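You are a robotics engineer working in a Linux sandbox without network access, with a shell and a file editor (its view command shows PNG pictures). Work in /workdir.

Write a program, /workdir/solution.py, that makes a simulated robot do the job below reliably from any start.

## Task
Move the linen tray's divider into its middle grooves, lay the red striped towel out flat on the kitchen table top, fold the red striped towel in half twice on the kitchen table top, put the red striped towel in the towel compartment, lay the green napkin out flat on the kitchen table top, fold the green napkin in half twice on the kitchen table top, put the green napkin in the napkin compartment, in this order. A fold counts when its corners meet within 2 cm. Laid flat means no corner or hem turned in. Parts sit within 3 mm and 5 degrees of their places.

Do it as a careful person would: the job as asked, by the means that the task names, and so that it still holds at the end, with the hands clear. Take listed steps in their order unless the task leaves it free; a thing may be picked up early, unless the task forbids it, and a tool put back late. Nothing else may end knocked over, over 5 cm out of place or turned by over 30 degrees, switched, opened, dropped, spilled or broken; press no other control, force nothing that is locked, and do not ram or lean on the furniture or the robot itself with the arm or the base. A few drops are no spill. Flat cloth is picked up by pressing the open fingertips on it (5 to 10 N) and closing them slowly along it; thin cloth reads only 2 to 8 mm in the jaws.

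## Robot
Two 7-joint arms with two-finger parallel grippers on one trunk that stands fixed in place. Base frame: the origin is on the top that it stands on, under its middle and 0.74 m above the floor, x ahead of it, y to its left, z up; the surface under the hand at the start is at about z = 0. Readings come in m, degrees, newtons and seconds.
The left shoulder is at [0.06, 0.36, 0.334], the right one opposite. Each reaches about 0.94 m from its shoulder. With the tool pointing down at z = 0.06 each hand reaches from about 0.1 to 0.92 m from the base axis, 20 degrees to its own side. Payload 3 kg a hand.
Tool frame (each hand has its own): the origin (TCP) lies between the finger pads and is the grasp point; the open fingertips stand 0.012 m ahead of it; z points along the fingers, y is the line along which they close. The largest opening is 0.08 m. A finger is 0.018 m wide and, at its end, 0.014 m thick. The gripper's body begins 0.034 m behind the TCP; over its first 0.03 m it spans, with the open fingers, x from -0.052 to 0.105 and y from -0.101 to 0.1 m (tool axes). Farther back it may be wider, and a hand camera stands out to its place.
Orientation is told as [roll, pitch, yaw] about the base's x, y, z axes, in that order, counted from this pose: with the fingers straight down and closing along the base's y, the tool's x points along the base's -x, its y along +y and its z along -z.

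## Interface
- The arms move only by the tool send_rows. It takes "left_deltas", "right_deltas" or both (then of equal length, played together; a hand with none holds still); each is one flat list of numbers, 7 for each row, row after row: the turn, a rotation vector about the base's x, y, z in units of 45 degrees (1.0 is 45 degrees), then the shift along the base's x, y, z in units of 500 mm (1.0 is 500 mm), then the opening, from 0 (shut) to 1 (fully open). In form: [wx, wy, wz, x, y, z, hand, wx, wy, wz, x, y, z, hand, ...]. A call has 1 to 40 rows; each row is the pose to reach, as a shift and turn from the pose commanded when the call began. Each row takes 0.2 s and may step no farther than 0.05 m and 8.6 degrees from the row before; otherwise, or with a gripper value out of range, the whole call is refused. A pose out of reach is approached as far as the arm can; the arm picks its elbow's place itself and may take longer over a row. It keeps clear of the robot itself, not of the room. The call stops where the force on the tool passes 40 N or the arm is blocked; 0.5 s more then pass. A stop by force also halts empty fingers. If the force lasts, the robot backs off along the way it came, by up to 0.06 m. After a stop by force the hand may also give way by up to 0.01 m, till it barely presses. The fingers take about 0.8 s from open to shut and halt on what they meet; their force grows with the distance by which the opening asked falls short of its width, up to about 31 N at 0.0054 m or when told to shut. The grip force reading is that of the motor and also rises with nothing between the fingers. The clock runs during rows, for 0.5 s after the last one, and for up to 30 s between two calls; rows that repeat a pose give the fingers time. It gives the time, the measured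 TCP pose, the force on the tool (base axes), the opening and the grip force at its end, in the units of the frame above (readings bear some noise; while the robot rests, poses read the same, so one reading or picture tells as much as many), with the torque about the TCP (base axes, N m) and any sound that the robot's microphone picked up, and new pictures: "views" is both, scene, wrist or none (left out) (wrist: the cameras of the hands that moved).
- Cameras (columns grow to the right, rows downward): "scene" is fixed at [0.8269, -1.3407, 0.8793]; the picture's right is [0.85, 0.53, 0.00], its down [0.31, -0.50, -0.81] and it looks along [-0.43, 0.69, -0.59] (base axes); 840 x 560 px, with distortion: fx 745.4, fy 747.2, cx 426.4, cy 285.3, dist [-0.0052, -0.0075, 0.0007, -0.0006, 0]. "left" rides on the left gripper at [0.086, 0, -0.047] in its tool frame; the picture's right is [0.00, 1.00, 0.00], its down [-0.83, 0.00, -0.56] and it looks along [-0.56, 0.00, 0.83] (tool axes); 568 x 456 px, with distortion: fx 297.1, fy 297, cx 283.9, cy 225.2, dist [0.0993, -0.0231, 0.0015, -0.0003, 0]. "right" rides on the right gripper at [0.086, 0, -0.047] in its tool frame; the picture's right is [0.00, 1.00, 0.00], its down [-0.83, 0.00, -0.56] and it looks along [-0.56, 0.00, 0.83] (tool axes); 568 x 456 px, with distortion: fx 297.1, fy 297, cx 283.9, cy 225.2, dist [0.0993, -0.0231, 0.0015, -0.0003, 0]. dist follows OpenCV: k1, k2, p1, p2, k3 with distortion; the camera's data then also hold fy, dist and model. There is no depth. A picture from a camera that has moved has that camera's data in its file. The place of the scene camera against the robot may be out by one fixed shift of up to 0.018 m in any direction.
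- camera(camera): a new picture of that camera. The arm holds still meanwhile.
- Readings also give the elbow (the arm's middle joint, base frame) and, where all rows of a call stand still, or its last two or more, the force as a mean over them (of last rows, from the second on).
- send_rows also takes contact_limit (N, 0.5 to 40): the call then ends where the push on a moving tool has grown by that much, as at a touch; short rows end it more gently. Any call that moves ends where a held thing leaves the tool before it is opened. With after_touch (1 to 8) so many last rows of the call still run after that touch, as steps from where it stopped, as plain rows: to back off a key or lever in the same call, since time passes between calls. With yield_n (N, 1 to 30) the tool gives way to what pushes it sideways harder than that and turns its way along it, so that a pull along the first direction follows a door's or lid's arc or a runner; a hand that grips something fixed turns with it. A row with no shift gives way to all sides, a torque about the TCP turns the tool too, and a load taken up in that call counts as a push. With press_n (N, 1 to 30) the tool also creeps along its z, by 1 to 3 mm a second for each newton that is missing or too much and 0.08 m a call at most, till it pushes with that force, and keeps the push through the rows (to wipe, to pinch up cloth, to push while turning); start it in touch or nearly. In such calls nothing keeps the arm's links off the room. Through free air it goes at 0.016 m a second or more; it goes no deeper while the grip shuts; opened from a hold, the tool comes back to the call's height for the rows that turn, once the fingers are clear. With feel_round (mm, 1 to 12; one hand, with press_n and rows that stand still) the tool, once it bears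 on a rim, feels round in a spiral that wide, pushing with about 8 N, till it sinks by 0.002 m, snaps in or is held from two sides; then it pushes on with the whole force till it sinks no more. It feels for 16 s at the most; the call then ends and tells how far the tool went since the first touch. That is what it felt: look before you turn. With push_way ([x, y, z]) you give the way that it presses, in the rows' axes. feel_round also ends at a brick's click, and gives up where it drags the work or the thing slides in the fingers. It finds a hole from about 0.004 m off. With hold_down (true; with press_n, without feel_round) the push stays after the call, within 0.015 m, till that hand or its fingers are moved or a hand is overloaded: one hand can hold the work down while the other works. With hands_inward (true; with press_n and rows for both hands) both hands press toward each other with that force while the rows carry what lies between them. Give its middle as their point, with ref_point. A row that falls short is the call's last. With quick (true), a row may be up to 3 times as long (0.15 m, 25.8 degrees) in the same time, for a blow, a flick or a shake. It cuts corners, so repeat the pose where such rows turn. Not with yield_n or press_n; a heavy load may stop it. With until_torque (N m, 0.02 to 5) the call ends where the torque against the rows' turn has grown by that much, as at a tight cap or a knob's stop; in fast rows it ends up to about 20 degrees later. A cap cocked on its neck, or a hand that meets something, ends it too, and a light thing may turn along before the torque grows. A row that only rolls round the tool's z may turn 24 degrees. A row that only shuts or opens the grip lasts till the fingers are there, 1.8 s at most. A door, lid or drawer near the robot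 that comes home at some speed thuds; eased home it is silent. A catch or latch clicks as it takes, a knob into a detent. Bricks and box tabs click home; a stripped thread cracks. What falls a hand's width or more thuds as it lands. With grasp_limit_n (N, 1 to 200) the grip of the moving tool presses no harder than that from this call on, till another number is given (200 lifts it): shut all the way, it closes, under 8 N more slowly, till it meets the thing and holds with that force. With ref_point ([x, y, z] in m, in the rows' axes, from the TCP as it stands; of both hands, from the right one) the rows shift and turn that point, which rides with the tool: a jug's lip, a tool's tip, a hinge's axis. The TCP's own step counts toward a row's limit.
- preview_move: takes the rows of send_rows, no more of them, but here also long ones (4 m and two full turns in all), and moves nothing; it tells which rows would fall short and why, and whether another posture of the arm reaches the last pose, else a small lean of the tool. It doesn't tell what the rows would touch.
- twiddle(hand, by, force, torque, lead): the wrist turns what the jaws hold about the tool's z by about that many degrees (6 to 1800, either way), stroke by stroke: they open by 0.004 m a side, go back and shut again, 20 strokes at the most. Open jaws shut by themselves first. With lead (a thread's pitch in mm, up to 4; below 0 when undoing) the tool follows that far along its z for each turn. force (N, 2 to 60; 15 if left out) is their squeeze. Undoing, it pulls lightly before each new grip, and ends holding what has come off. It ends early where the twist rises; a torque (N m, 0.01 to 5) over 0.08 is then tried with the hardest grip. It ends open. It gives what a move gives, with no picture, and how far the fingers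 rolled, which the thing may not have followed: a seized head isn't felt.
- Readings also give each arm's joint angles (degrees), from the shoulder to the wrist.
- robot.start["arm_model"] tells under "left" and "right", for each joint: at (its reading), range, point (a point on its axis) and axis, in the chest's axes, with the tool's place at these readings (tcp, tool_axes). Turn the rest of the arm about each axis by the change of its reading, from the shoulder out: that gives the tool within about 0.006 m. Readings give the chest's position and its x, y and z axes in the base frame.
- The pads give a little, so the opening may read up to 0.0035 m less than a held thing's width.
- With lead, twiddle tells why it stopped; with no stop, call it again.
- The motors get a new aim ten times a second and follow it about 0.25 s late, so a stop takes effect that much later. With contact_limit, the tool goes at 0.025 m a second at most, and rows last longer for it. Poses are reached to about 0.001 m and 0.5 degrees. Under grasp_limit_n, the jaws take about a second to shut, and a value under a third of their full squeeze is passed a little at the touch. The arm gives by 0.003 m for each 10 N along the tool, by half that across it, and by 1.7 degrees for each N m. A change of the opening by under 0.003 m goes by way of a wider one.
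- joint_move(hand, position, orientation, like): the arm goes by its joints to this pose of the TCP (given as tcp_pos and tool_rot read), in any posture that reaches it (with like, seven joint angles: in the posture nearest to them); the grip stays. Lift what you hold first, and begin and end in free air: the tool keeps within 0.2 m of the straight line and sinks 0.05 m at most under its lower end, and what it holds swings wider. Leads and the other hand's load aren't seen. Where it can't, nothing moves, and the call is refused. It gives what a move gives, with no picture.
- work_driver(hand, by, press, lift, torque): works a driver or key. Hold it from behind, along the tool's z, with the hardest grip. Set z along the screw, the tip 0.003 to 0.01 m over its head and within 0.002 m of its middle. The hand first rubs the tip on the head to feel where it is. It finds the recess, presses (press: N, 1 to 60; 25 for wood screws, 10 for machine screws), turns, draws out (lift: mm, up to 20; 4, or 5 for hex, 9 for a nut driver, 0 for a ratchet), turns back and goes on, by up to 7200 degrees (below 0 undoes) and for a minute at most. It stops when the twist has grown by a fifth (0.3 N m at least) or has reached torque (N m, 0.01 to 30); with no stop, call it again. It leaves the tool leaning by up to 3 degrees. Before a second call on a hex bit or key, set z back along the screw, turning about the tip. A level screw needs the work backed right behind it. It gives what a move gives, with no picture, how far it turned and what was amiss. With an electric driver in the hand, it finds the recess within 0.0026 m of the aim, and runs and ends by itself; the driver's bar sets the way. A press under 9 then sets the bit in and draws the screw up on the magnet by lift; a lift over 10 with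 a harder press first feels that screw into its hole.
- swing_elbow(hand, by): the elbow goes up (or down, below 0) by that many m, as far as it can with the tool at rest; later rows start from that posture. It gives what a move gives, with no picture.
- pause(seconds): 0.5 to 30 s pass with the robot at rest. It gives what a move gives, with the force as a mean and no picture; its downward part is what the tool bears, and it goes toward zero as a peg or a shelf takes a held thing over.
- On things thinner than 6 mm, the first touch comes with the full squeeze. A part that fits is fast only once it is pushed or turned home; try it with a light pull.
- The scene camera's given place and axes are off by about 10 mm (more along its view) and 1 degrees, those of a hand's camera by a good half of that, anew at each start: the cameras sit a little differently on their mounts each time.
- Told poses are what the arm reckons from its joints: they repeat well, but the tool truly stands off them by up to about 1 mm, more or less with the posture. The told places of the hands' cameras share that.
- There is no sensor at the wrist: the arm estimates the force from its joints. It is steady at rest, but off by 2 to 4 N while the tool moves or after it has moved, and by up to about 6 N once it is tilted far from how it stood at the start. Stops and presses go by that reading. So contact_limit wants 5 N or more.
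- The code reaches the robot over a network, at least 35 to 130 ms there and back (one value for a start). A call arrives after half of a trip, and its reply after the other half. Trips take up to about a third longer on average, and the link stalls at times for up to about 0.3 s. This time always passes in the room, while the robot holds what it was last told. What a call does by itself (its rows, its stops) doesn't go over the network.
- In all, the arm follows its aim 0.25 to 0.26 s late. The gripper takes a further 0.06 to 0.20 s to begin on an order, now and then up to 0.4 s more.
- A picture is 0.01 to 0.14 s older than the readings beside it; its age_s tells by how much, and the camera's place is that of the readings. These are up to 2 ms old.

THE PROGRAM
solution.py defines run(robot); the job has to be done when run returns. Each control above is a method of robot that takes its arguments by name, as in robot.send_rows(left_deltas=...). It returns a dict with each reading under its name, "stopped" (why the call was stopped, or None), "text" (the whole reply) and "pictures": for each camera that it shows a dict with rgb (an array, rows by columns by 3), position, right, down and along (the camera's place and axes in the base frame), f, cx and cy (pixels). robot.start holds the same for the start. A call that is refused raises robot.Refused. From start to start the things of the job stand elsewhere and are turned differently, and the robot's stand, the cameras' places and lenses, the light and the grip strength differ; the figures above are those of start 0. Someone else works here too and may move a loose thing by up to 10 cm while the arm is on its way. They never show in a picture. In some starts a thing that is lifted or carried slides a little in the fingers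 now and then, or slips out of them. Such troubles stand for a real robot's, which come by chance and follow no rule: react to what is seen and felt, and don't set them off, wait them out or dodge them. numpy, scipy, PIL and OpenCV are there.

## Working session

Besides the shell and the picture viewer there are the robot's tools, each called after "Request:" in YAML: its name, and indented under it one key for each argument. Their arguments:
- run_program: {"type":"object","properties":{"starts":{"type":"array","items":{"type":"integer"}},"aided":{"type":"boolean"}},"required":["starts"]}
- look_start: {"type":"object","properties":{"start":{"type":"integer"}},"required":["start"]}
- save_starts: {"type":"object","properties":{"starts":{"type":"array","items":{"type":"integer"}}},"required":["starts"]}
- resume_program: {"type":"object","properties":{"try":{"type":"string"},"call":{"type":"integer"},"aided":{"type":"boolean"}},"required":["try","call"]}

Start 0 reads:
clock: 0.0
left_tcp_pos: [0.5155, -0.0109, 0.3415]
left_tool_rot: [0.0, 0.0, 0.0]
left_contact_force: [0.0, 0.0, 0.0]
left_ft_torque: [0.0, 0.0, 0.0]
left_gripper_width: 0.08
left_grasp_force: 0.1
left_joint angles: [35.9, 6.4, 3.4, 109.1, -0.4, 64.6, 39.4]
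left_elbow: [0.152, 0.2881, 0.639]
right_tcp_pos: [0.3734, -0.4537, 0.3248]
right_tool_rot: [0.0, 0.0, -0.1]
right_contact_force: [0.0, 0.0, 0.0]
right_ft_torque: [0.0, 0.0, 0.0]
right_gripper_width: 0.08
right_grasp_force: 0.0
right_joint angles: [-17.5, -40.3, 0.8, 156.6, 0.6, 63.7, -17.1]
right_elbow: [-0.0749, -0.3161, 0.628]
chest position: [-0.0001, -0.0, 0.3339]
chest axes: [[1.0, 0.0, 0.0], [0.0, 1.0, 0.0], [0.0, 0.0, 1.0]]
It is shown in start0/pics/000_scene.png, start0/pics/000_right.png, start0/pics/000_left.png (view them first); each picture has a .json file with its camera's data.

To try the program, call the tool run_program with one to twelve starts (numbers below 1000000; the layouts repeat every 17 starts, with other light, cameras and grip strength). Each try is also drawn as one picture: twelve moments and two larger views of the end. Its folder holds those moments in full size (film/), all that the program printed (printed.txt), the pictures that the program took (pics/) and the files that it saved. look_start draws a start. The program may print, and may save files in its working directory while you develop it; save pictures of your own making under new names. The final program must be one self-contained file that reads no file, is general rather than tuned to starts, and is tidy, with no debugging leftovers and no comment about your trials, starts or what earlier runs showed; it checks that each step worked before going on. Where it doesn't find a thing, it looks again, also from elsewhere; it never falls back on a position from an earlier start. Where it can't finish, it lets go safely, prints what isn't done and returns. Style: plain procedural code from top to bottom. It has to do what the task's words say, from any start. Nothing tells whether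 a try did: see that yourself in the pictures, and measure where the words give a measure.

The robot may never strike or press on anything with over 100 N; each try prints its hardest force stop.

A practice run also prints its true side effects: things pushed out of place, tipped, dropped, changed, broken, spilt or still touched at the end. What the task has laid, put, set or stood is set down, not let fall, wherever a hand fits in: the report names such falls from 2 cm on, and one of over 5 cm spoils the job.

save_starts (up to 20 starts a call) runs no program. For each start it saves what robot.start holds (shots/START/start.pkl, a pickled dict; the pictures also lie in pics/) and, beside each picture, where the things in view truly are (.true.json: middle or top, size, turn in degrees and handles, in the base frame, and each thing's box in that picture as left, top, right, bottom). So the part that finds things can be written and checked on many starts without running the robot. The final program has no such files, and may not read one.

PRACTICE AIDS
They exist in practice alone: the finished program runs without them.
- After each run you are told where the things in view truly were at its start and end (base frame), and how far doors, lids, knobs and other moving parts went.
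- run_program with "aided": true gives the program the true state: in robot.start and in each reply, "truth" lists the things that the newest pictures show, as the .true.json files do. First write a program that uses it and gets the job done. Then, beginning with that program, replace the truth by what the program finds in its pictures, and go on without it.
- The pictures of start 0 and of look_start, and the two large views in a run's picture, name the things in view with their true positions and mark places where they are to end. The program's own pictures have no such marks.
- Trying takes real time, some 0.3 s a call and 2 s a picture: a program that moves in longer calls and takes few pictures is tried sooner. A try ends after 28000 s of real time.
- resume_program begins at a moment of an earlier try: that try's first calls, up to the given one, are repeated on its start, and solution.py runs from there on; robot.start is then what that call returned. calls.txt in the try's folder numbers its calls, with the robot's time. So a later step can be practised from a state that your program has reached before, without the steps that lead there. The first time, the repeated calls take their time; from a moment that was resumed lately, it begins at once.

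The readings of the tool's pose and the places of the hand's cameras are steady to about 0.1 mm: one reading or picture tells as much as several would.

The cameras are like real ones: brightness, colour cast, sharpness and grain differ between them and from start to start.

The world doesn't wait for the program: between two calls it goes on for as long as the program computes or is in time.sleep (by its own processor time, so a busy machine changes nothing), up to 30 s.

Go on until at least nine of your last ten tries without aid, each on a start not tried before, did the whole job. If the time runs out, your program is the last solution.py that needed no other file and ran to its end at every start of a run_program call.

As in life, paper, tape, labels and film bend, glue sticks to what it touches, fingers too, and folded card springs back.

```bash
cd /workdir; ls -laR . | head -50; cat start0/pics/*.json; nproc; free -g; python3 -c "import sys; print(sys.version)"; pip list 2>/dev/null
```

```text
.:
total 16
drwxr-xr-x  4 agent agent 4096 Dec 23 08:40 .
drwxr-xr-x 22 root  root  4096 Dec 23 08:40 ..
drwxr-xr-x  2 agent agent 4096 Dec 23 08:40 pics
drwxr-xr-x  3 agent agent 4096 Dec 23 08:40 start0

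./pics:
total 8
drwxr-xr-x 2 agent agent 4096 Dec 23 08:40 .
drwxr-xr-x 4 agent agent 4096 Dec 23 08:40 ..

./start0:
total 12
drwxr-xr-x 3 agent agent 4096 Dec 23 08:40 .
drwxr-xr-x 4 agent agent 4096 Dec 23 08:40 ..
drwxr-xr-x 2 agent agent 4096 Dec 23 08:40 pics

./start0/pics:
total 1260
drwxr-xr-x 2 agent agent   4096 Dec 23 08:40 .
drwxr-xr-x 3 agent agent   4096 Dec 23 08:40 ..
-rw-r--r-- 1 agent agent    275 Jan  1  1970 000_left.json
-rw-r--r-- 1 agent agent 310823 Jan  1  1970 000_left.png
-rw-r--r-- 1 agent agent    276 Jan  1  1970 000_right.json
-rw-r--r-- 1 agent agent 303607 Jan  1  1970 000_right.png
-rw-r--r-- 1 agent agent    273 Jan  1  1970 000_scene.json
-rw-r--r-- 1 agent agent 647831 Jan  1  1970 000_scene.png
{"position": [0.4298, -0.0099, 0.3893], "right": [0.0005, 1.0, -0.001], "down": [0.8271, 0.0001, 0.5621], "along": [0.5621, -0.0011, -0.8271], "f": 297.1, "cx": 283.9, "cy": 225.2, "fy": 297.0, "dist": [0.0993, -0.0231, 0.0015, -0.0003, 0], "model": "radial", "age_s": 0.109}{"position": [0.2879, -0.4531, 0.3714], "right": [0.0007, 1.0, -0.0007], "down": [0.8273, -0.0002, 0.5617], "along": [0.5618, -0.0009, -0.8273], "f": 297.1, "cx": 283.9, "cy": 225.2, "fy": 297.0, "dist": [0.0993, -0.0231, 0.0015, -0.0003, 0], "model": "radial", "age_s": 0.09}{"position": [0.8269, -1.3407, 0.8793], "right": [0.849, 0.5283, 0.0], "down": [0.3111, -0.5, -0.8082], "along": [-0.427, 0.6862, -0.5889], "f": 745.4, "cx": 426.4, "cy": 285.3, "fy": 747.2, "dist": [-0.0052, -0.0075, 0.0007, -0.0006, 0], "model": "radial", "age_s": 0.094}2
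               total        used        free      shared  buff/cache   available
Mem:               3           0           3           0           0           3
Swap:              0           0           0
3.13.15 (main, Aug  5 2026, 12:25:43) [GCC 15.3.0]
```

View /workdir/start0/pics/000_scene.png

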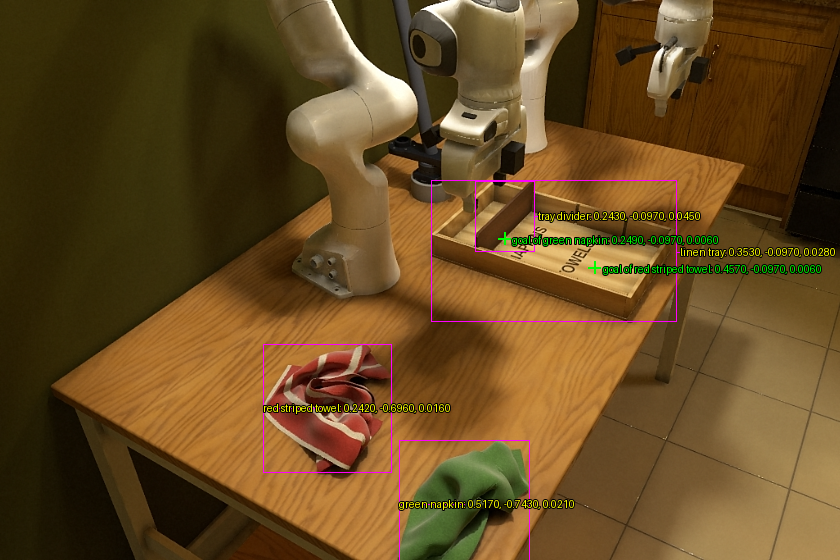

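View /workdir/start0/pics/000_left.png

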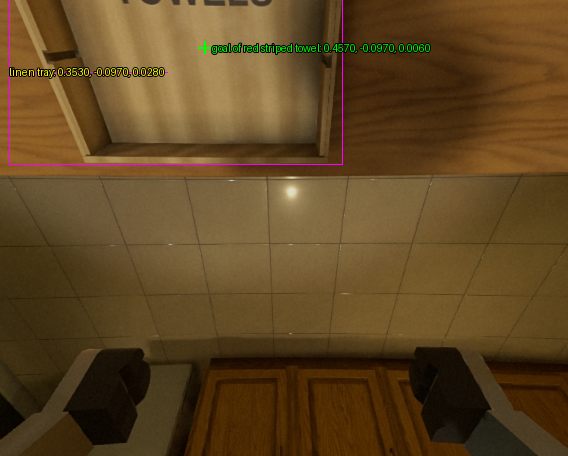

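View /workdir/start0/pics/000_right.png

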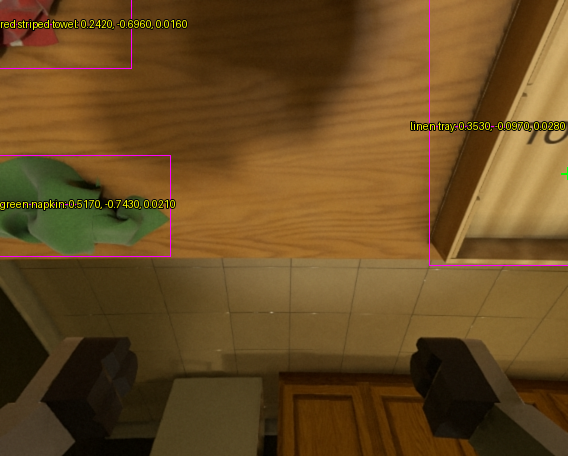

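Request:
save_starts:
  starts: [0,1,2,3,4,5,6,7,8,9,10,11,12,13,14,15,16]

```text
shots/0: start.pkl, pics/000_scene.true.json, pics/000_right.true.json, pics/000_left.true.json
shots/1: start.pkl, pics/000_scene.true.json, pics/000_right.true.json, pics/000_left.true.json
shots/2: start.pkl, pics/000_scene.true.json, pics/000_right.true.json, pics/000_left.true.json
shots/3: start.pkl, pics/000_scene.true.json, pics/000_right.true.json, pics/000_left.true.json
shots/4: start.pkl, pics/000_scene.true.json, pics/000_right.true.json, pics/000_left.true.json
shots/5: start.pkl, pics/000_scene.true.json, pics/000_right.true.json, pics/000_left.true.json
shots/6: start.pkl, pics/000_scene.true.json, pics/000_right.true.json, pics/000_left.true.json
shots/7: start.pkl, pics/000_scene.true.json, pics/000_right.true.json, pics/000_left.true.json
shots/8: start.pkl, pics/000_scene.true.json, pics/000_right.true.json, pics/000_left.true.json
shots/9: start.pkl, pics/000_scene.true.json, pics/000_right.true.json, pics/000_left.true.json
shots/10: start.pkl, pics/000_scene.true.json, pics/000_right.true.json, pics/000_left.true.json
shots/11: start.pkl, pics/000_scene.true.json, pics/000_right.true.json, pics/000_left.true.json
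shots/12: start.pkl, pics/000_scene.true.json, pics/000_right.true.json, pics/000_left.true.json
shots/13: start.pkl, pics/000_scene.true.json, pics/000_right.true.json, pics/000_left.true.json
shots/14: start.pkl, pics/000_scene.true.json, pics/000_right.true.json, pics/000_left.true.json
shots/15: start.pkl, pics/000_scene.true.json, pics/000_right.true.json, pics/000_left.true.json
shots/16: start.pkl, pics/000_scene.true.json, pics/000_right.true.json, pics/000_left.true.json
```

```bash
cd /workdir; ls -R shots/0; cat shots/0/pics/000_scene.true.json; echo; python3 -c "
import pickle,numpy as np
s=pickle.load(open('shots/0/start.pkl','rb'))
for k,v in s.items():
    if k=='pictures':
        for c,p in v.items():
            print(c,{kk:(vv.shape if hasattr(vv,'shape') and vv.ndim>1 else vv) for kk,vv in p.items()})
    else: print(k,v)
"; python3 -c "
import cv2,scipy,numpy,PIL; print(cv2.__version__,scipy.__version__,numpy.__version__,PIL.__version__)
try:
    import matplotlib; print('mpl')
except Exception as e: print(e)
for m in ['mujoco','torch','sklearn','skimage','numba']:
    try:
        __import__(m); print(m)
    except Exception as e: print(e)
"; which gcc g++ cc clang
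```

```text
shots/0:
pics
start.pkl

shots/0/pics:
000_left.json
000_left.png
000_left.true.json
000_right.json
000_right.png
000_right.true.json
000_scene.json
000_scene.png
000_scene.true.json
{"time_s": 0.0, "things": [{"name": "tray divider", "centre": [0.243, -0.097, 0.045], "size": [0.264, 0.006, 0.078], "yaw": 90.0, "tilt": 0, "foot_top_z": [0.006, 0.084], "box": [475, 181, 534, 251]}, {"name": "red striped towel", "centre": [0.242, -0.696, 0.016], "corners": [[0.217, -0.559, 0.005], [0.106, -0.653, 0.002], [0.153, -0.764, 0.001], [0.337, -0.789, 0.005]], "top_z": 0.055, "own_corners": [[0.243, -0.768, 0.003], [0.321, -0.677, 0.001], [0.282, -0.594, 0.01], [0.106, -0.653, 0.002]], "lies_open": 0.27, "box": [263, 344, 391, 472]}, {"name": "towel compartment", "top": [0.457, -0.097, 0.006], "size": [0.254, 0.196], "yaw": 90.0}, {"name": "green napkin", "centre": [0.517, -0.743, 0.021], "corners": [[0.532, -0.615, 0.001], [0.476, -0.867, 0.014], [0.542, -0.896, 0.018], [0.542, -0.628, 0.001]], "top_z": 0.06, "own_corners": [[0.494, -0.744, 0.001], [0.532, -0.615, 0.001], [0.465, -0.693, 0.001], [0.52, -0.891, 0.002]], "lies_open": 0.24, "box": [399, 440, 529, 574]}, {"name": "napkin compartment", "top": [0.249, -0.097, 0.006], "size": [0.254, 0.196], "yaw": 90.0}, {"name": "linen tray", "centre": [0.353, -0.097, 0.028], "size": [0.276, 0.424, 0.055], "yaw": 90.0, "tilt": 0, "foot_top_z": [0.0, 0.055], "box": [431, 180, 676, 321]}]}
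stopped None
text clock: 0.0
left_tcp_pos: [0.5155, -0.0109, 0.3415]
left_tool_rot: [0.0, 0.0, 0.0]
left_contact_force: [0.0, 0.0, 0.0]
left_ft_torque: [0.0, 0.0, 0.0]
left_gripper_width: 0.08
left_grasp_force: 0.1
left_joint angles: [35.9, 6.4, 3.4, 109.1, -0.4, 64.6, 39.4]
left_elbow: [0.152, 0.2881, 0.639]
right_tcp_pos: [0.3734, -0.4537, 0.3248]
right_tool_rot: [0.0, 0.0, -0.1]
right_contact_force: [0.0, 0.0, 0.0]
right_ft_torque: [0.0, 0.0, 0.0]
right_gripper_width: 0.08
right_grasp_force: 0.0
right_joint angles: [-17.5, -40.3, 0.8, 156.6, 0.6, 63.7, -17.1]
right_elbow: [-0.0749, -0.3161, 0.628]
chest position: [-0.0001, -0.0, 0.3339]
chest axes: [[1.0, 0.0, 0.0], [0.0, 1.0, 0.0], [0.0, 0.0, 1.0]]
clock 0.0
left_tcp_pos [0.5155, -0.0109, 0.3415]
left_tool_rot [0.0, 0.0, 0.0]
left_contact_force [0.0, 0.0, 0.0]
left_ft_torque [0.0, 0.0, 0.0]
left_gripper_width 0.08
left_grasp_force 0.1
left_joint angles [35.9, 6.4, 3.4, 109.1, -0.4, 64.6, 39.4]
left_elbow [0.152, 0.2881, 0.639]
right_tcp_pos [0.3734, -0.4537, 0.3248]
right_tool_rot [0.0, 0.0, -0.1]
right_contact_force [0.0, 0.0, 0.0]
right_ft_torque [0.0, 0.0, 0.0]
right_gripper_width 0.08
right_grasp_force 0.0
right_joint angles [-17.5, -40.3, 0.8, 156.6, 0.6, 63.7, -17.1]
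right_elbow [-0.0749, -0.3161, 0.628]
chest position [-0.0001, -0.0, 0.3339]
chest axes [[1.0, 0.0, 0.0], [0.0, 1.0, 0.0], [0.0, 0.0, 1.0]]
scene {'position': array([ 0.8269, -1.3407,  0.8793]), 'right': array([0.849 , 0.5283, 0.    ]), 'down': array([ 0.3111, -0.5   , -0.8082]), 'along': array([-0.427 ,  0.6862, -0.5889]), 'f': 745.4, 'cx': 426.4, 'cy': 285.3, 'fy': 747.2, 'dist': array([-0.0052, -0.0075,  0.0007, -0.0006,  0.    ]), 'model': 'radial', 'age_s': 0.094, 'rgb': (560, 840, 3)}
right {'position': array([ 0.2879, -0.4531,  0.3714]), 'right': array([ 7.e-04,  1.e+00, -7.e-04]), 'down': array([ 8.273e-01, -2.000e-04,  5.617e-01]), 'along': array([ 0.5618, -0.0009, -0.8273]), 'f': 297.1, 'cx': 283.9, 'cy': 225.2, 'fy': 297.0, 'dist': array([ 0.0993, -0.0231,  0.0015, -0.0003,  0.    ]), 'model': 'radial', 'age_s': 0.09, 'rgb': (456, 568, 3)}
left {'position': array([ 0.4298, -0.0099,  0.3893]), 'right': array([ 5.e-04,  1.e+00, -1.e-03]), 'down': array([8.271e-01, 1.000e-04, 5.621e-01]), 'along': array([ 0.5621, -0.0011, -0.8271]), 'f': 297.1, 'cx': 283.9, 'cy': 225.2, 'fy': 297.0, 'dist': array([ 0.0993, -0.0231,  0.0015, -0.0003,  0.    ]), 'model': 'radial', 'age_s': 0.109, 'rgb': (456, 568, 3)}
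arm_model {'left': {'at': [35.87, 6.36, 3.42, 109.08, -0.4, 64.56, 39.42], 'range': [[-164.0, 164.0], [-99.0, 99.0], [-164.0, 164.0], [6.0, 174.0], [-164.0, 164.0], [-33.0, 179.0], [-209.0, 119.0]], 'point': [[0.06, 0.36, 0.0], [0.06, 0.36, 0.0], [0.0884, 0.3395, 0.3141], [0.1518, 0.2875, 0.305], [0.4473, 0.0451, 0.2146], [0.4473, 0.0451, 0.2146], [0.5153, -0.0108, 0.1076]], 'axis': [[0.0, 0.0, -1.0], [0.586, 0.8103, 0.0], [-0.0898, 0.0649, -0.9938], [0.6329, 0.7742, -0.0066], [-0.6974, 0.5738, 0.4294], [0.6353, 0.7723, -0.0002], [0.0001, 0.0002, 1.0]], 'slides': [False, False, False, False, False, False, False], 'tcp': [0.5153, -0.0108, 0.0076], 'tool_axes': [[-1.0, 0.0004, 0.0001], [0.0004, 1.0, -0.0002], [-0.0001, -0.0002, -1.0]]}, 'right': {'at': [-17.51, -40.29, 0.78, 156.63, 0.56, 63.7, -17.11], 'range': [[-164.0, 164.0], [-99.0, 99.0], [-164.0, 164.0], [6.0, 174.0], [-164.0, 164.0], [-33.0, 179.0], [-209.0, 119.0]], 'point': [[0.06, -0.36, 0.0], [0.06, -0.36, 0.0], [-0.1349, -0.2985, 0.2411], [-0.0745, -0.3164, 0.2944], [0.2895, -0.428, 0.198], [0.2895, -0.428, 0.198], [0.3735, -0.4539, 0.0909]], 'axis': [[0.0, 0.0, 1.0], [0.3008, 0.9537, 0.0], [-0.6167, 0.1946, 0.7627], [0.2909, 0.9567, -0.0088], [0.8563, -0.2645, -0.4436], [0.2951, 0.9555, -0.0001], [-0.0007, 0.0001, -1.0]], 'slides': [False, False, False, False, False, False, False], 'tcp': [0.3734, -0.4539, -0.0091], 'tool_axes': [[-1.0, 0.0009, 0.0007], [0.0009, 1.0, 0.0001], [-0.0007, 0.0001, -1.0]]}}
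4.12.0 1.16.1 2.3.5 12.3.0
No module named 'matplotlib'
mujoco
No module named 'torch'
No module named 'sklearn'
No module named 'skimage'
No module named 'numba'which: no gcc in (/usr/local/sbin:/usr/local/bin:/usr/sbin:/usr/bin:/sbin:/bin)
which: no g++ in (/usr/local/sbin:/usr/local/bin:/usr/sbin:/usr/bin:/sbin:/bin)
which: no cc in (/usr/local/sbin:/usr/local/bin:/usr/sbin:/usr/bin:/sbin:/bin)
which: no clang in (/usr/local/sbin:/usr/local/bin:/usr/sbin:/usr/bin:/sbin:/bin)
```

```bash
cd /workdir; mkdir -p tmp; python3 -c "
import pickle,numpy as np,json,cv2
ims=[]
for i in range(17):
    s=pickle.load(open(f'shots/{i}/start.pkl','rb'))
    T={}
    for c in ['left','right','scene']:
        for t in json.load(open(f'shots/{i}/pics/000_{c}.true.json'))['things']: T[t['name']]=t
    print('----',i,s['left_tcp_pos'],s['right_tcp_pos'],s['chest position'],s['pictures']['scene']['position'],s['pictures']['scene']['along'], s['arm_model']['left']['point'][0])
    for n,t in sorted(T.items()):
        print('  ',n,{k:v for k,v in t.items() if k not in('name','box','corners','tilt')})
    im=s['pictures']['scene']['rgb'][:,:,::-1].copy()
    cv2.putText(im,str(i),(10,40),0,1.2,(255,255,255),2)
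    ims.append(im)
ims.append(ims[0]*0)
for k in range(3):
    g=np.vstack([np.hstack(ims[k*6+r*2:k*6+r*2+2]) for r in range(3)])
    cv2.imwrite(f'tmp/grid{k}.jpg',g)
"
```

```text
---- 0 [0.5155, -0.0109, 0.3415] [0.3734, -0.4537, 0.3248] [-0.0001, -0.0, 0.3339] [ 0.8269 -1.3407  0.8793] [-0.427   0.6862 -0.5889] [0.06, 0.36, 0.0]
   green napkin {'centre': [0.517, -0.743, 0.021], 'top_z': 0.06, 'own_corners': [[0.494, -0.744, 0.001], [0.532, -0.615, 0.001], [0.465, -0.693, 0.001], [0.52, -0.891, 0.002]], 'lies_open': 0.24}
   linen tray {'centre': [0.353, -0.097, 0.028], 'size': [0.276, 0.424, 0.055], 'yaw': 90.0, 'foot_top_z': [0.0, 0.055]}
   napkin compartment {'top': [0.249, -0.097, 0.006], 'size': [0.254, 0.196], 'yaw': 90.0}
   red striped towel {'centre': [0.242, -0.696, 0.016], 'top_z': 0.055, 'own_corners': [[0.243, -0.768, 0.003], [0.321, -0.677, 0.001], [0.282, -0.594, 0.01], [0.106, -0.653, 0.002]], 'lies_open': 0.27}
   towel compartment {'top': [0.457, -0.097, 0.006], 'size': [0.254, 0.196], 'yaw': 90.0}
   tray divider {'centre': [0.243, -0.097, 0.045], 'size': [0.264, 0.006, 0.078], 'yaw': 90.0, 'foot_top_z': [0.006, 0.084]}
---- 1 [0.572, -0.0072, 0.2915] [0.3442, -0.5048, 0.306] [-0.0002, -0.0001, 0.3341] [ 1.0789 -0.5128  0.6404] [-0.8437  0.1536 -0.5143] [0.06, 0.36, 0.0]
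   green napkin {'centre': [0.451, -0.733, 0.02], 'top_z': 0.061, 'own_corners': [[0.429, -0.718, 0.001], [0.467, -0.613, 0.001], [0.404, -0.693, 0.011], [0.468, -0.877, 0.001]], 'lies_open': 0.18}
   linen tray {'centre': [0.353, -0.097, 0.028], 'size': [0.276, 0.424, 0.055], 'yaw': 90.0, 'foot_top_z': [0.0, 0.055]}
   napkin compartment {'top': [0.249, -0.097, 0.006], 'size': [0.254, 0.196], 'yaw': 90.0}
   red striped towel {'centre': [0.225, -0.643, 0.02], 'top_z': 0.061, 'own_corners': [[0.232, -0.697, 0.001], [0.302, -0.623, 0.001], [0.263, -0.549, 0.004], [0.102, -0.661, 0.001]], 'lies_open': 0.26}
   towel compartment {'top': [0.457, -0.097, 0.006], 'size': [0.254, 0.196], 'yaw': 90.0}
   tray divider {'centre': [0.243, -0.097, 0.045], 'size': [0.264, 0.006, 0.078], 'yaw': 90.0, 'foot_top_z': [0.006, 0.084]}
---- 2 [0.5427, -0.0132, 0.2827] [0.3581, -0.503, 0.3199] [0.0001, 0.0002, 0.3341] [0.552  0.5097 1.1039] [-0.2354 -0.5992 -0.7652] [0.06, 0.36, 0.0]
   green napkin {'centre': [0.517, -0.711, 0.022], 'top_z': 0.06, 'own_corners': [[0.496, -0.722, 0.003], [0.533, -0.599, 0.001], [0.48, -0.676, 0.001], [0.491, -0.859, 0.002]], 'lies_open': 0.24}
   kitchen table top {'top': [0.198, -0.182, 0.0], 'size': [1.415, 0.8], 'yaw': 90.0}
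   linen tray {'centre': [0.353, -0.097, 0.028], 'size': [0.276, 0.424, 0.055], 'yaw': 90.0, 'foot_top_z': [0.0, 0.055]}
   napkin compartment {'top': [0.249, -0.097, 0.006], 'size': [0.254, 0.196], 'yaw': 90.0}
   red striped towel {'centre': [0.224, -0.733, 0.021], 'top_z': 0.066, 'own_corners': [[0.272, -0.824, 0.003], [0.265, -0.71, 0.002], [0.262, -0.61, 0.001], [0.102, -0.802, 0.001]], 'lies_open': 0.27}
   towel compartment {'top': [0.457, -0.097, 0.006], 'size': [0.254, 0.196], 'yaw': 90.0}
   tray divider {'centre': [0.243, -0.097, 0.045], 'size': [0.264, 0.006, 0.078], 'yaw': 90.0, 'foot_top_z': [0.006, 0.084]}
---- 3 [0.5366, -0.0677, 0.324] [0.4321, -0.4913, 0.3388] [0.0, 0.0, 0.3341] [ 0.2664 -1.1258  0.8186] [-0.0045  0.6731 -0.7395] [0.06, 0.36, 0.0]
   green napkin {'centre': [0.507, -0.746, 0.018], 'top_z': 0.053, 'own_corners': [[0.48, -0.727, 0.001], [0.501, -0.607, 0.001], [0.464, -0.699, 0.024], [0.555, -0.888, 0.003]], 'lies_open': 0.21}
   linen tray {'centre': [0.353, -0.097, 0.028], 'size': [0.276, 0.424, 0.055], 'yaw': 90.0, 'foot_top_z': [0.0, 0.055]}
   napkin compartment {'top': [0.249, -0.097, 0.006], 'size': [0.254, 0.196], 'yaw': 90.0}
   red striped towel {'centre': [0.198, -0.708, 0.018], 'top_z': 0.057, 'own_corners': [[0.206, -0.763, 0.001], [0.273, -0.662, 0.001], [0.196, -0.601, 0.001], [0.033, -0.769, 0.002]], 'lies_open': 0.3}
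   towel compartment {'top': [0.457, -0.097, 0.006], 'size': [0.254, 0.196], 'yaw': 90.0}
   tray divider {'centre': [0.243, -0.097, 0.045], 'size': [0.264, 0.006, 0.078], 'yaw': 90.0, 'foot_top_z': [0.006, 0.084]}
---- 4 [0.5396, -0.0603, 0.357] [0.4224, -0.5527, 0.314] [-0.0002, -0.0, 0.334] [ 0.9155 -0.863   1.2085] [-0.5193  0.3331 -0.787 ] [0.06, 0.36, 0.0]
   green napkin {'centre': [0.46, -0.648, 0.025], 'top_z': 0.069, 'own_corners': [[0.423, -0.663, 0.001], [0.419, -0.552, 0.001], [0.415, -0.633, 0.049], [0.516, -0.65, 0.001]], 'lies_open': 0.17}
   linen tray {'centre': [0.353, -0.097, 0.028], 'size': [0.276, 0.424, 0.055], 'yaw': 90.0, 'foot_top_z': [0.0, 0.055]}
   napkin compartment {'top': [0.249, -0.097, 0.006], 'size': [0.254, 0.196], 'yaw': 90.0}
   red striped towel {'centre': [0.161, -0.679, 0.021], 'top_z': 0.067, 'own_corners': [[0.186, -0.796, 0.011], [0.218, -0.662, 0.001], [0.224, -0.55, 0.001], [0.007, -0.657, 0.001]], 'lies_open': 0.27}
   towel compartment {'top': [0.457, -0.097, 0.006], 'size': [0.254, 0.196], 'yaw': 90.0}
   tray divider {'centre': [0.243, -0.097, 0.045], 'size': [0.264, 0.006, 0.078], 'yaw': 90.0, 'foot_top_z': [0.006, 0.084]}
---- 5 [0.5583, -0.0422, 0.3201] [0.4454, -0.5022, 0.3119] [0.0001, -0.0001, 0.334] [ 0.2014 -1.0491  0.8988] [ 0.1152  0.5965 -0.7943] [0.06, 0.36, 0.0]
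   green napkin {'centre': [0.497, -0.721, 0.023], 'top_z': 0.074, 'own_corners': [[0.471, -0.701, 0.001], [0.52, -0.604, 0.001], [0.446, -0.659, 0.001], [0.486, -0.852, 0.001]], 'lies_open': 0.2}
   linen tray {'centre': [0.353, -0.097, 0.028], 'size': [0.276, 0.424, 0.055], 'yaw': 90.0, 'foot_top_z': [0.0, 0.055]}
   red striped towel {'centre': [0.226, -0.686, 0.02], 'top_z': 0.062, 'own_corners': [[0.218, -0.763, 0.001], [0.294, -0.673, 0.002], [0.276, -0.601, 0.001], [0.064, -0.698, 0.001]], 'lies_open': 0.28}
   tray divider {'centre': [0.243, -0.097, 0.045], 'size': [0.264, 0.006, 0.078], 'yaw': 90.0, 'foot_top_z': [0.006, 0.084]}
---- 6 [0.5515, -0.0962, 0.3257] [0.4293, -0.5001, 0.3562] [-0.0, -0.0, 0.3341] [ 0.9527 -0.7934  0.6878] [-0.6935  0.4192 -0.586 ] [0.06, 0.36, 0.0]
   green napkin {'centre': [0.451, -0.733, 0.02], 'top_z': 0.061, 'own_corners': [[0.429, -0.718, 0.001], [0.467, -0.613, 0.001], [0.404, -0.693, 0.011], [0.468, -0.877, 0.001]], 'lies_open': 0.18}
   linen tray {'centre': [0.353, -0.097, 0.028], 'size': [0.276, 0.424, 0.055], 'yaw': 90.0, 'foot_top_z': [0.0, 0.055]}
   napkin compartment {'top': [0.249, -0.097, 0.006], 'size': [0.254, 0.196], 'yaw': 90.0}
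   red striped towel {'centre': [0.222, -0.716, 0.016], 'top_z': 0.052, 'own_corners': [[0.248, -0.799, 0.001], [0.307, -0.679, 0.001], [0.227, -0.609, 0.007], [0.049, -0.738, 0.003]], 'lies_open': 0.3}
   towel compartment {'top': [0.457, -0.097, 0.006], 'size': [0.254, 0.196], 'yaw': 90.0}
   tray divider {'centre': [0.243, -0.097, 0.045], 'size': [0.264, 0.006, 0.078], 'yaw': 90.0, 'foot_top_z': [0.006, 0.084]}
---- 7 [0.5514, -0.0956, 0.3257] [0.3984, -0.4362, 0.2675] [0.0, -0.0001, 0.3339] [ 1.2621 -0.922   0.8092] [-0.7386  0.4146 -0.5316] [0.06, 0.36, 0.0]
   green napkin {'centre': [0.481, -0.708, 0.024], 'top_z': 0.066, 'own_corners': [[0.439, -0.716, 0.001], [0.438, -0.601, 0.001], [0.449, -0.694, 0.057], [0.508, -0.817, 0.001]], 'lies_open': 0.17}
   linen tray {'centre': [0.353, -0.097, 0.028], 'size': [0.276, 0.424, 0.055], 'yaw': 90.0, 'foot_top_z': [0.0, 0.055]}
   napkin compartment {'top': [0.249, -0.097, 0.006], 'size': [0.254, 0.196], 'yaw': 90.0}
   red striped towel {'centre': [0.181, -0.701, 0.018], 'top_z': 0.056, 'own_corners': [[0.2, -0.785, 0.004], [0.24, -0.661, 0.001], [0.173, -0.59, 0.003], [0.014, -0.75, 0.001]], 'lies_open': 0.3}
   towel compartment {'top': [0.457, -0.097, 0.006], 'size': [0.254, 0.196], 'yaw': 90.0}
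   tray divider {'centre': [0.243, -0.097, 0.045], 'size': [0.264, 0.006, 0.078], 'yaw': 90.0, 'foot_top_z': [0.006, 0.084]}
---- 8 [0.648, -0.0648, 0.2499] [0.3761, -0.5566, 0.283] [0.0001, -0.0003, 0.334] [ 1.0844 -0.585   0.6955] [-0.7982  0.213  -0.5635] [0.06, 0.36, 0.0]
   green napkin {'centre': [0.502, -0.695, 0.024], 'top_z': 0.066, 'own_corners': [[0.468, -0.682, 0.001], [0.519, -0.575, 0.001], [0.452, -0.665, 0.035], [0.508, -0.843, 0.001]], 'lies_open': 0.19}
   linen tray {'centre': [0.353, -0.097, 0.028], 'size': [0.276, 0.424, 0.055], 'yaw': 90.0, 'foot_top_z': [0.0, 0.055]}
   napkin compartment {'top': [0.249, -0.097, 0.006], 'size': [0.254, 0.196], 'yaw': 90.0}
   red striped towel {'centre': [0.178, -0.674, 0.016], 'top_z': 0.056, 'own_corners': [[0.197, -0.75, 0.001], [0.277, -0.643, 0.001], [0.192, -0.558, 0.015], [0.015, -0.692, 0.001]], 'lies_open': 0.32}
   towel compartment {'top': [0.457, -0.097, 0.006], 'size': [0.254, 0.196], 'yaw': 90.0}
   tray divider {'centre': [0.243, -0.097, 0.045], 'size': [0.264, 0.006, 0.078], 'yaw': 90.0, 'foot_top_z': [0.006, 0.084]}
---- 9 [0.5574, -0.0489, 0.2897] [0.4456, -0.4825, 0.3378] [-0.0001, 0.0002, 0.3341] [ 0.946  -0.7088  0.7543] [-0.6584  0.3378 -0.6726] [0.06, 0.36, 0.0]
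   green napkin {'centre': [0.486, -0.739, 0.02], 'top_z': 0.061, 'own_corners': [[0.449, -0.729, 0.001], [0.48, -0.606, 0.001], [0.431, -0.697, 0.022], [0.529, -0.884, 0.001]], 'lies_open': 0.18}
   linen tray {'centre': [0.353, -0.097, 0.028], 'size': [0.276, 0.424, 0.055], 'yaw': 90.0, 'foot_top_z': [0.0, 0.055]}
   napkin compartment {'top': [0.249, -0.097, 0.006], 'size': [0.254, 0.196], 'yaw': 90.0}
   red striped towel {'centre': [0.22, -0.716, 0.021], 'top_z': 0.062, 'own_corners': [[0.228, -0.819, 0.008], [0.294, -0.709, 0.002], [0.269, -0.61, 0.006], [0.09, -0.738, 0.001]], 'lies_open': 0.26}
   towel compartment {'top': [0.457, -0.097, 0.006], 'size': [0.254, 0.196], 'yaw': 90.0}
   tray divider {'centre': [0.243, -0.097, 0.045], 'size': [0.264, 0.006, 0.078], 'yaw': 90.0, 'foot_top_z': [0.006, 0.084]}
---- 10 [0.554, -0.0792, 0.3086] [0.3932, -0.5447, 0.2905] [0.0, 0.0001, 0.3343] [ 1.1464 -0.9287  0.9657] [-0.66    0.4207 -0.6224] [0.06, 0.36, 0.0]
   green napkin {'centre': [0.489, -0.682, 0.028], 'top_z': 0.098, 'own_corners': [[0.454, -0.665, 0.001], [0.514, -0.572, 0.001], [0.465, -0.617, 0.025], [0.543, -0.79, 0.006]], 'lies_open': 0.17}
   linen tray {'centre': [0.353, -0.097, 0.028], 'size': [0.276, 0.424, 0.055], 'yaw': 90.0, 'foot_top_z': [0.0, 0.055]}
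   napkin compartment {'top': [0.249, -0.097, 0.006], 'size': [0.254, 0.196], 'yaw': 90.0}
   red striped towel {'centre': [0.195, -0.642, 0.02], 'top_z': 0.066, 'own_corners': [[0.23, -0.735, 0.008], [0.247, -0.613, 0.001], [0.199, -0.528, 0.002], [0.029, -0.683, 0.002]], 'lies_open': 0.3}
   towel compartment {'top': [0.457, -0.097, 0.006], 'size': [0.254, 0.196], 'yaw': 90.0}
   tray divider {'centre': [0.243, -0.097, 0.045], 'size': [0.264, 0.006, 0.078], 'yaw': 90.0, 'foot_top_z': [0.006, 0.084]}
---- 11 [0.4849, -0.0058, 0.2699] [0.3126, -0.4827, 0.3486] [-0.0, 0.0, 0.334] [ 1.1361 -0.8928  1.0003] [-0.6534  0.3964 -0.6449] [0.06, 0.36, 0.0]
   green napkin {'centre': [0.451, -0.733, 0.02], 'top_z': 0.061, 'own_corners': [[0.429, -0.718, 0.001], [0.467, -0.613, 0.001], [0.404, -0.693, 0.011], [0.468, -0.877, 0.001]], 'lies_open': 0.18}
   linen tray {'centre': [0.353, -0.097, 0.028], 'size': [0.276, 0.424, 0.055], 'yaw': 90.0, 'foot_top_z': [0.0, 0.055]}
   napkin compartment {'top': [0.249, -0.097, 0.006], 'size': [0.254, 0.196], 'yaw': 90.0}
   red striped towel {'centre': [0.253, -0.695, 0.019], 'top_z': 0.067, 'own_corners': [[0.273, -0.785, 0.011], [0.331, -0.656, 0.001], [0.264, -0.584, 0.001], [0.13, -0.721, 0.015]], 'lies_open': 0.28}
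   towel compartment {'top': [0.457, -0.097, 0.006], 'size': [0.254, 0.196], 'yaw': 90.0}
   tray divider {'centre': [0.243, -0.097, 0.045], 'size': [0.264, 0.006, 0.078], 'yaw': 90.0, 'foot_top_z': [0.006, 0.084]}
---- 12 [0.5808, -0.0652, 0.3213] [0.3457, -0.4239, 0.3541] [0.0, 0.0001, 0.3339] [ 1.0108 -0.6643  0.693 ] [-0.7401  0.2953 -0.6041] [0.06, 0.36, 0.0]
   green napkin {'centre': [0.477, -0.712, 0.028], 'top_z': 0.095, 'own_corners': [[0.445, -0.703, 0.001], [0.521, -0.611, 0.001], [0.467, -0.635, 0.018], [0.506, -0.817, 0.003]], 'lies_open': 0.16}
   linen tray {'centre': [0.353, -0.097, 0.028], 'size': [0.276, 0.424, 0.055], 'yaw': 90.0, 'foot_top_z': [0.0, 0.055]}
   napkin compartment {'top': [0.249, -0.097, 0.006], 'size': [0.254, 0.196], 'yaw': 90.0}
   red striped towel {'centre': [0.158, -0.699, 0.02], 'top_z': 0.063, 'own_corners': [[0.164, -0.791, 0.001], [0.216, -0.682, 0.002], [0.209, -0.582, 0.001], [0.056, -0.74, 0.018]], 'lies_open': 0.21}
   towel compartment {'top': [0.457, -0.097, 0.006], 'size': [0.254, 0.196], 'yaw': 90.0}
   tray divider {'centre': [0.243, -0.097, 0.045], 'size': [0.264, 0.006, 0.078], 'yaw': 90.0, 'foot_top_z': [0.006, 0.084]}
---- 13 [0.5937, -0.035, 0.3] [0.4309, -0.4983, 0.3414] [-0.0, -0.0, 0.3342] [ 0.9667 -0.6553  0.7613] [-0.664   0.2982 -0.6857] [0.06, 0.36, 0.0]
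   green napkin {'centre': [0.509, -0.753, 0.019], 'top_z': 0.063, 'own_corners': [[0.48, -0.737, 0.001], [0.51, -0.616, 0.001], [0.46, -0.719, 0.001], [0.534, -0.893, 0.001]], 'lies_open': 0.26}
   linen tray {'centre': [0.353, -0.097, 0.028], 'size': [0.276, 0.424, 0.055], 'yaw': 90.0, 'foot_top_z': [0.0, 0.055]}
   napkin compartment {'top': [0.249, -0.097, 0.006], 'size': [0.254, 0.196], 'yaw': 90.0}
   red striped towel {'centre': [0.166, -0.728, 0.02], 'top_z': 0.064, 'own_corners': [[0.193, -0.829, 0.007], [0.229, -0.71, 0.001], [0.214, -0.597, 0.001], [-0.004, -0.727, 0.001]], 'lies_open': 0.31}
   towel compartment {'top': [0.457, -0.097, 0.006], 'size': [0.254, 0.196], 'yaw': 90.0}
   tray divider {'centre': [0.243, -0.097, 0.045], 'size': [0.264, 0.006, 0.078], 'yaw': 90.0, 'foot_top_z': [0.006, 0.084]}
---- 14 [0.5549, -0.0728, 0.2577] [0.3882, -0.4054, 0.2712] [-0.0001, -0.0001, 0.3341] [ 0.9067 -0.8315  0.7192] [-0.6195  0.4451 -0.6466] [0.06, 0.36, 0.0]
   green napkin {'centre': [0.485, -0.74, 0.017], 'top_z': 0.06, 'own_corners': [[0.461, -0.726, 0.001], [0.511, -0.619, 0.001], [0.439, -0.685, 0.013], [0.51, -0.881, 0.001]], 'lies_open': 0.25}
   linen tray {'centre': [0.353, -0.097, 0.028], 'size': [0.276, 0.424, 0.055], 'yaw': 90.0, 'foot_top_z': [0.0, 0.055]}
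   napkin compartment {'top': [0.249, -0.097, 0.006], 'size': [0.254, 0.196], 'yaw': 90.0}
   red striped towel {'centre': [0.229, -0.708, 0.019], 'top_z': 0.061, 'own_corners': [[0.245, -0.783, 0.003], [0.282, -0.679, 0.001], [0.243, -0.59, 0.013], [0.078, -0.747, 0.001]], 'lies_open': 0.26}
   towel compartment {'top': [0.457, -0.097, 0.006], 'size': [0.254, 0.196], 'yaw': 90.0}
   tray divider {'centre': [0.243, -0.097, 0.045], 'size': [0.264, 0.006, 0.078], 'yaw': 90.0, 'foot_top_z': [0.006, 0.084]}
---- 15 [0.5548, -0.0734, 0.3292] [0.3931, -0.5448, 0.261] [-0.0001, -0.0, 0.334] [ 0.8762 -0.757   0.806 ] [-0.5986  0.3992 -0.6945] [0.06, 0.36, 0.0]
   green napkin {'centre': [0.451, -0.733, 0.02], 'top_z': 0.061, 'own_corners': [[0.429, -0.718, 0.001], [0.467, -0.613, 0.001], [0.404, -0.693, 0.011], [0.468, -0.877, 0.001]], 'lies_open': 0.18}
   linen tray {'centre': [0.353, -0.097, 0.028], 'size': [0.276, 0.424, 0.055], 'yaw': 90.0, 'foot_top_z': [0.0, 0.055]}
   napkin compartment {'top': [0.249, -0.097, 0.006], 'size': [0.254, 0.196], 'yaw': 90.0}
   red striped towel {'centre': [0.23, -0.715, 0.018], 'top_z': 0.061, 'own_corners': [[0.253, -0.776, 0.001], [0.313, -0.679, 0.001], [0.234, -0.608, 0.008], [0.122, -0.69, 0.001]], 'lies_open': 0.28}
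   towel compartment {'top': [0.457, -0.097, 0.006], 'size': [0.254, 0.196], 'yaw': 90.0}
   tray divider {'centre': [0.243, -0.097, 0.045], 'size': [0.264, 0.006, 0.078], 'yaw': 90.0, 'foot_top_z': [0.006, 0.084]}
---- 16 [0.5956, -0.0465, 0.2654] [0.3596, -0.4979, 0.2641] [0.0, -0.0, 0.3341] [ 1.258  -0.857   0.8759] [-0.7307  0.371  -0.573 ] [0.06, 0.36, 0.0]
   green napkin {'centre': [0.451, -0.733, 0.02], 'top_z': 0.061, 'own_corners': [[0.429, -0.718, 0.001], [0.467, -0.613, 0.001], [0.404, -0.693, 0.011], [0.468, -0.877, 0.001]], 'lies_open': 0.18}
   linen tray {'centre': [0.353, -0.097, 0.028], 'size': [0.276, 0.424, 0.055], 'yaw': 90.0, 'foot_top_z': [0.0, 0.055]}
   napkin compartment {'top': [0.249, -0.097, 0.006], 'size': [0.254, 0.196], 'yaw': 90.0}
   red striped towel {'centre': [0.228, -0.671, 0.02], 'top_z': 0.065, 'own_corners': [[0.231, -0.745, 0.001], [0.315, -0.65, 0.001], [0.254, -0.585, 0.003], [0.086, -0.632, 0.003]], 'lies_open': 0.24}
   towel compartment {'top': [0.457, -0.097, 0.006], 'size': [0.254, 0.196], 'yaw': 90.0}
   tray divider {'centre': [0.243, -0.097, 0.045], 'size': [0.264, 0.006, 0.078], 'yaw': 90.0, 'foot_top_z': [0.006, 0.084]}
```

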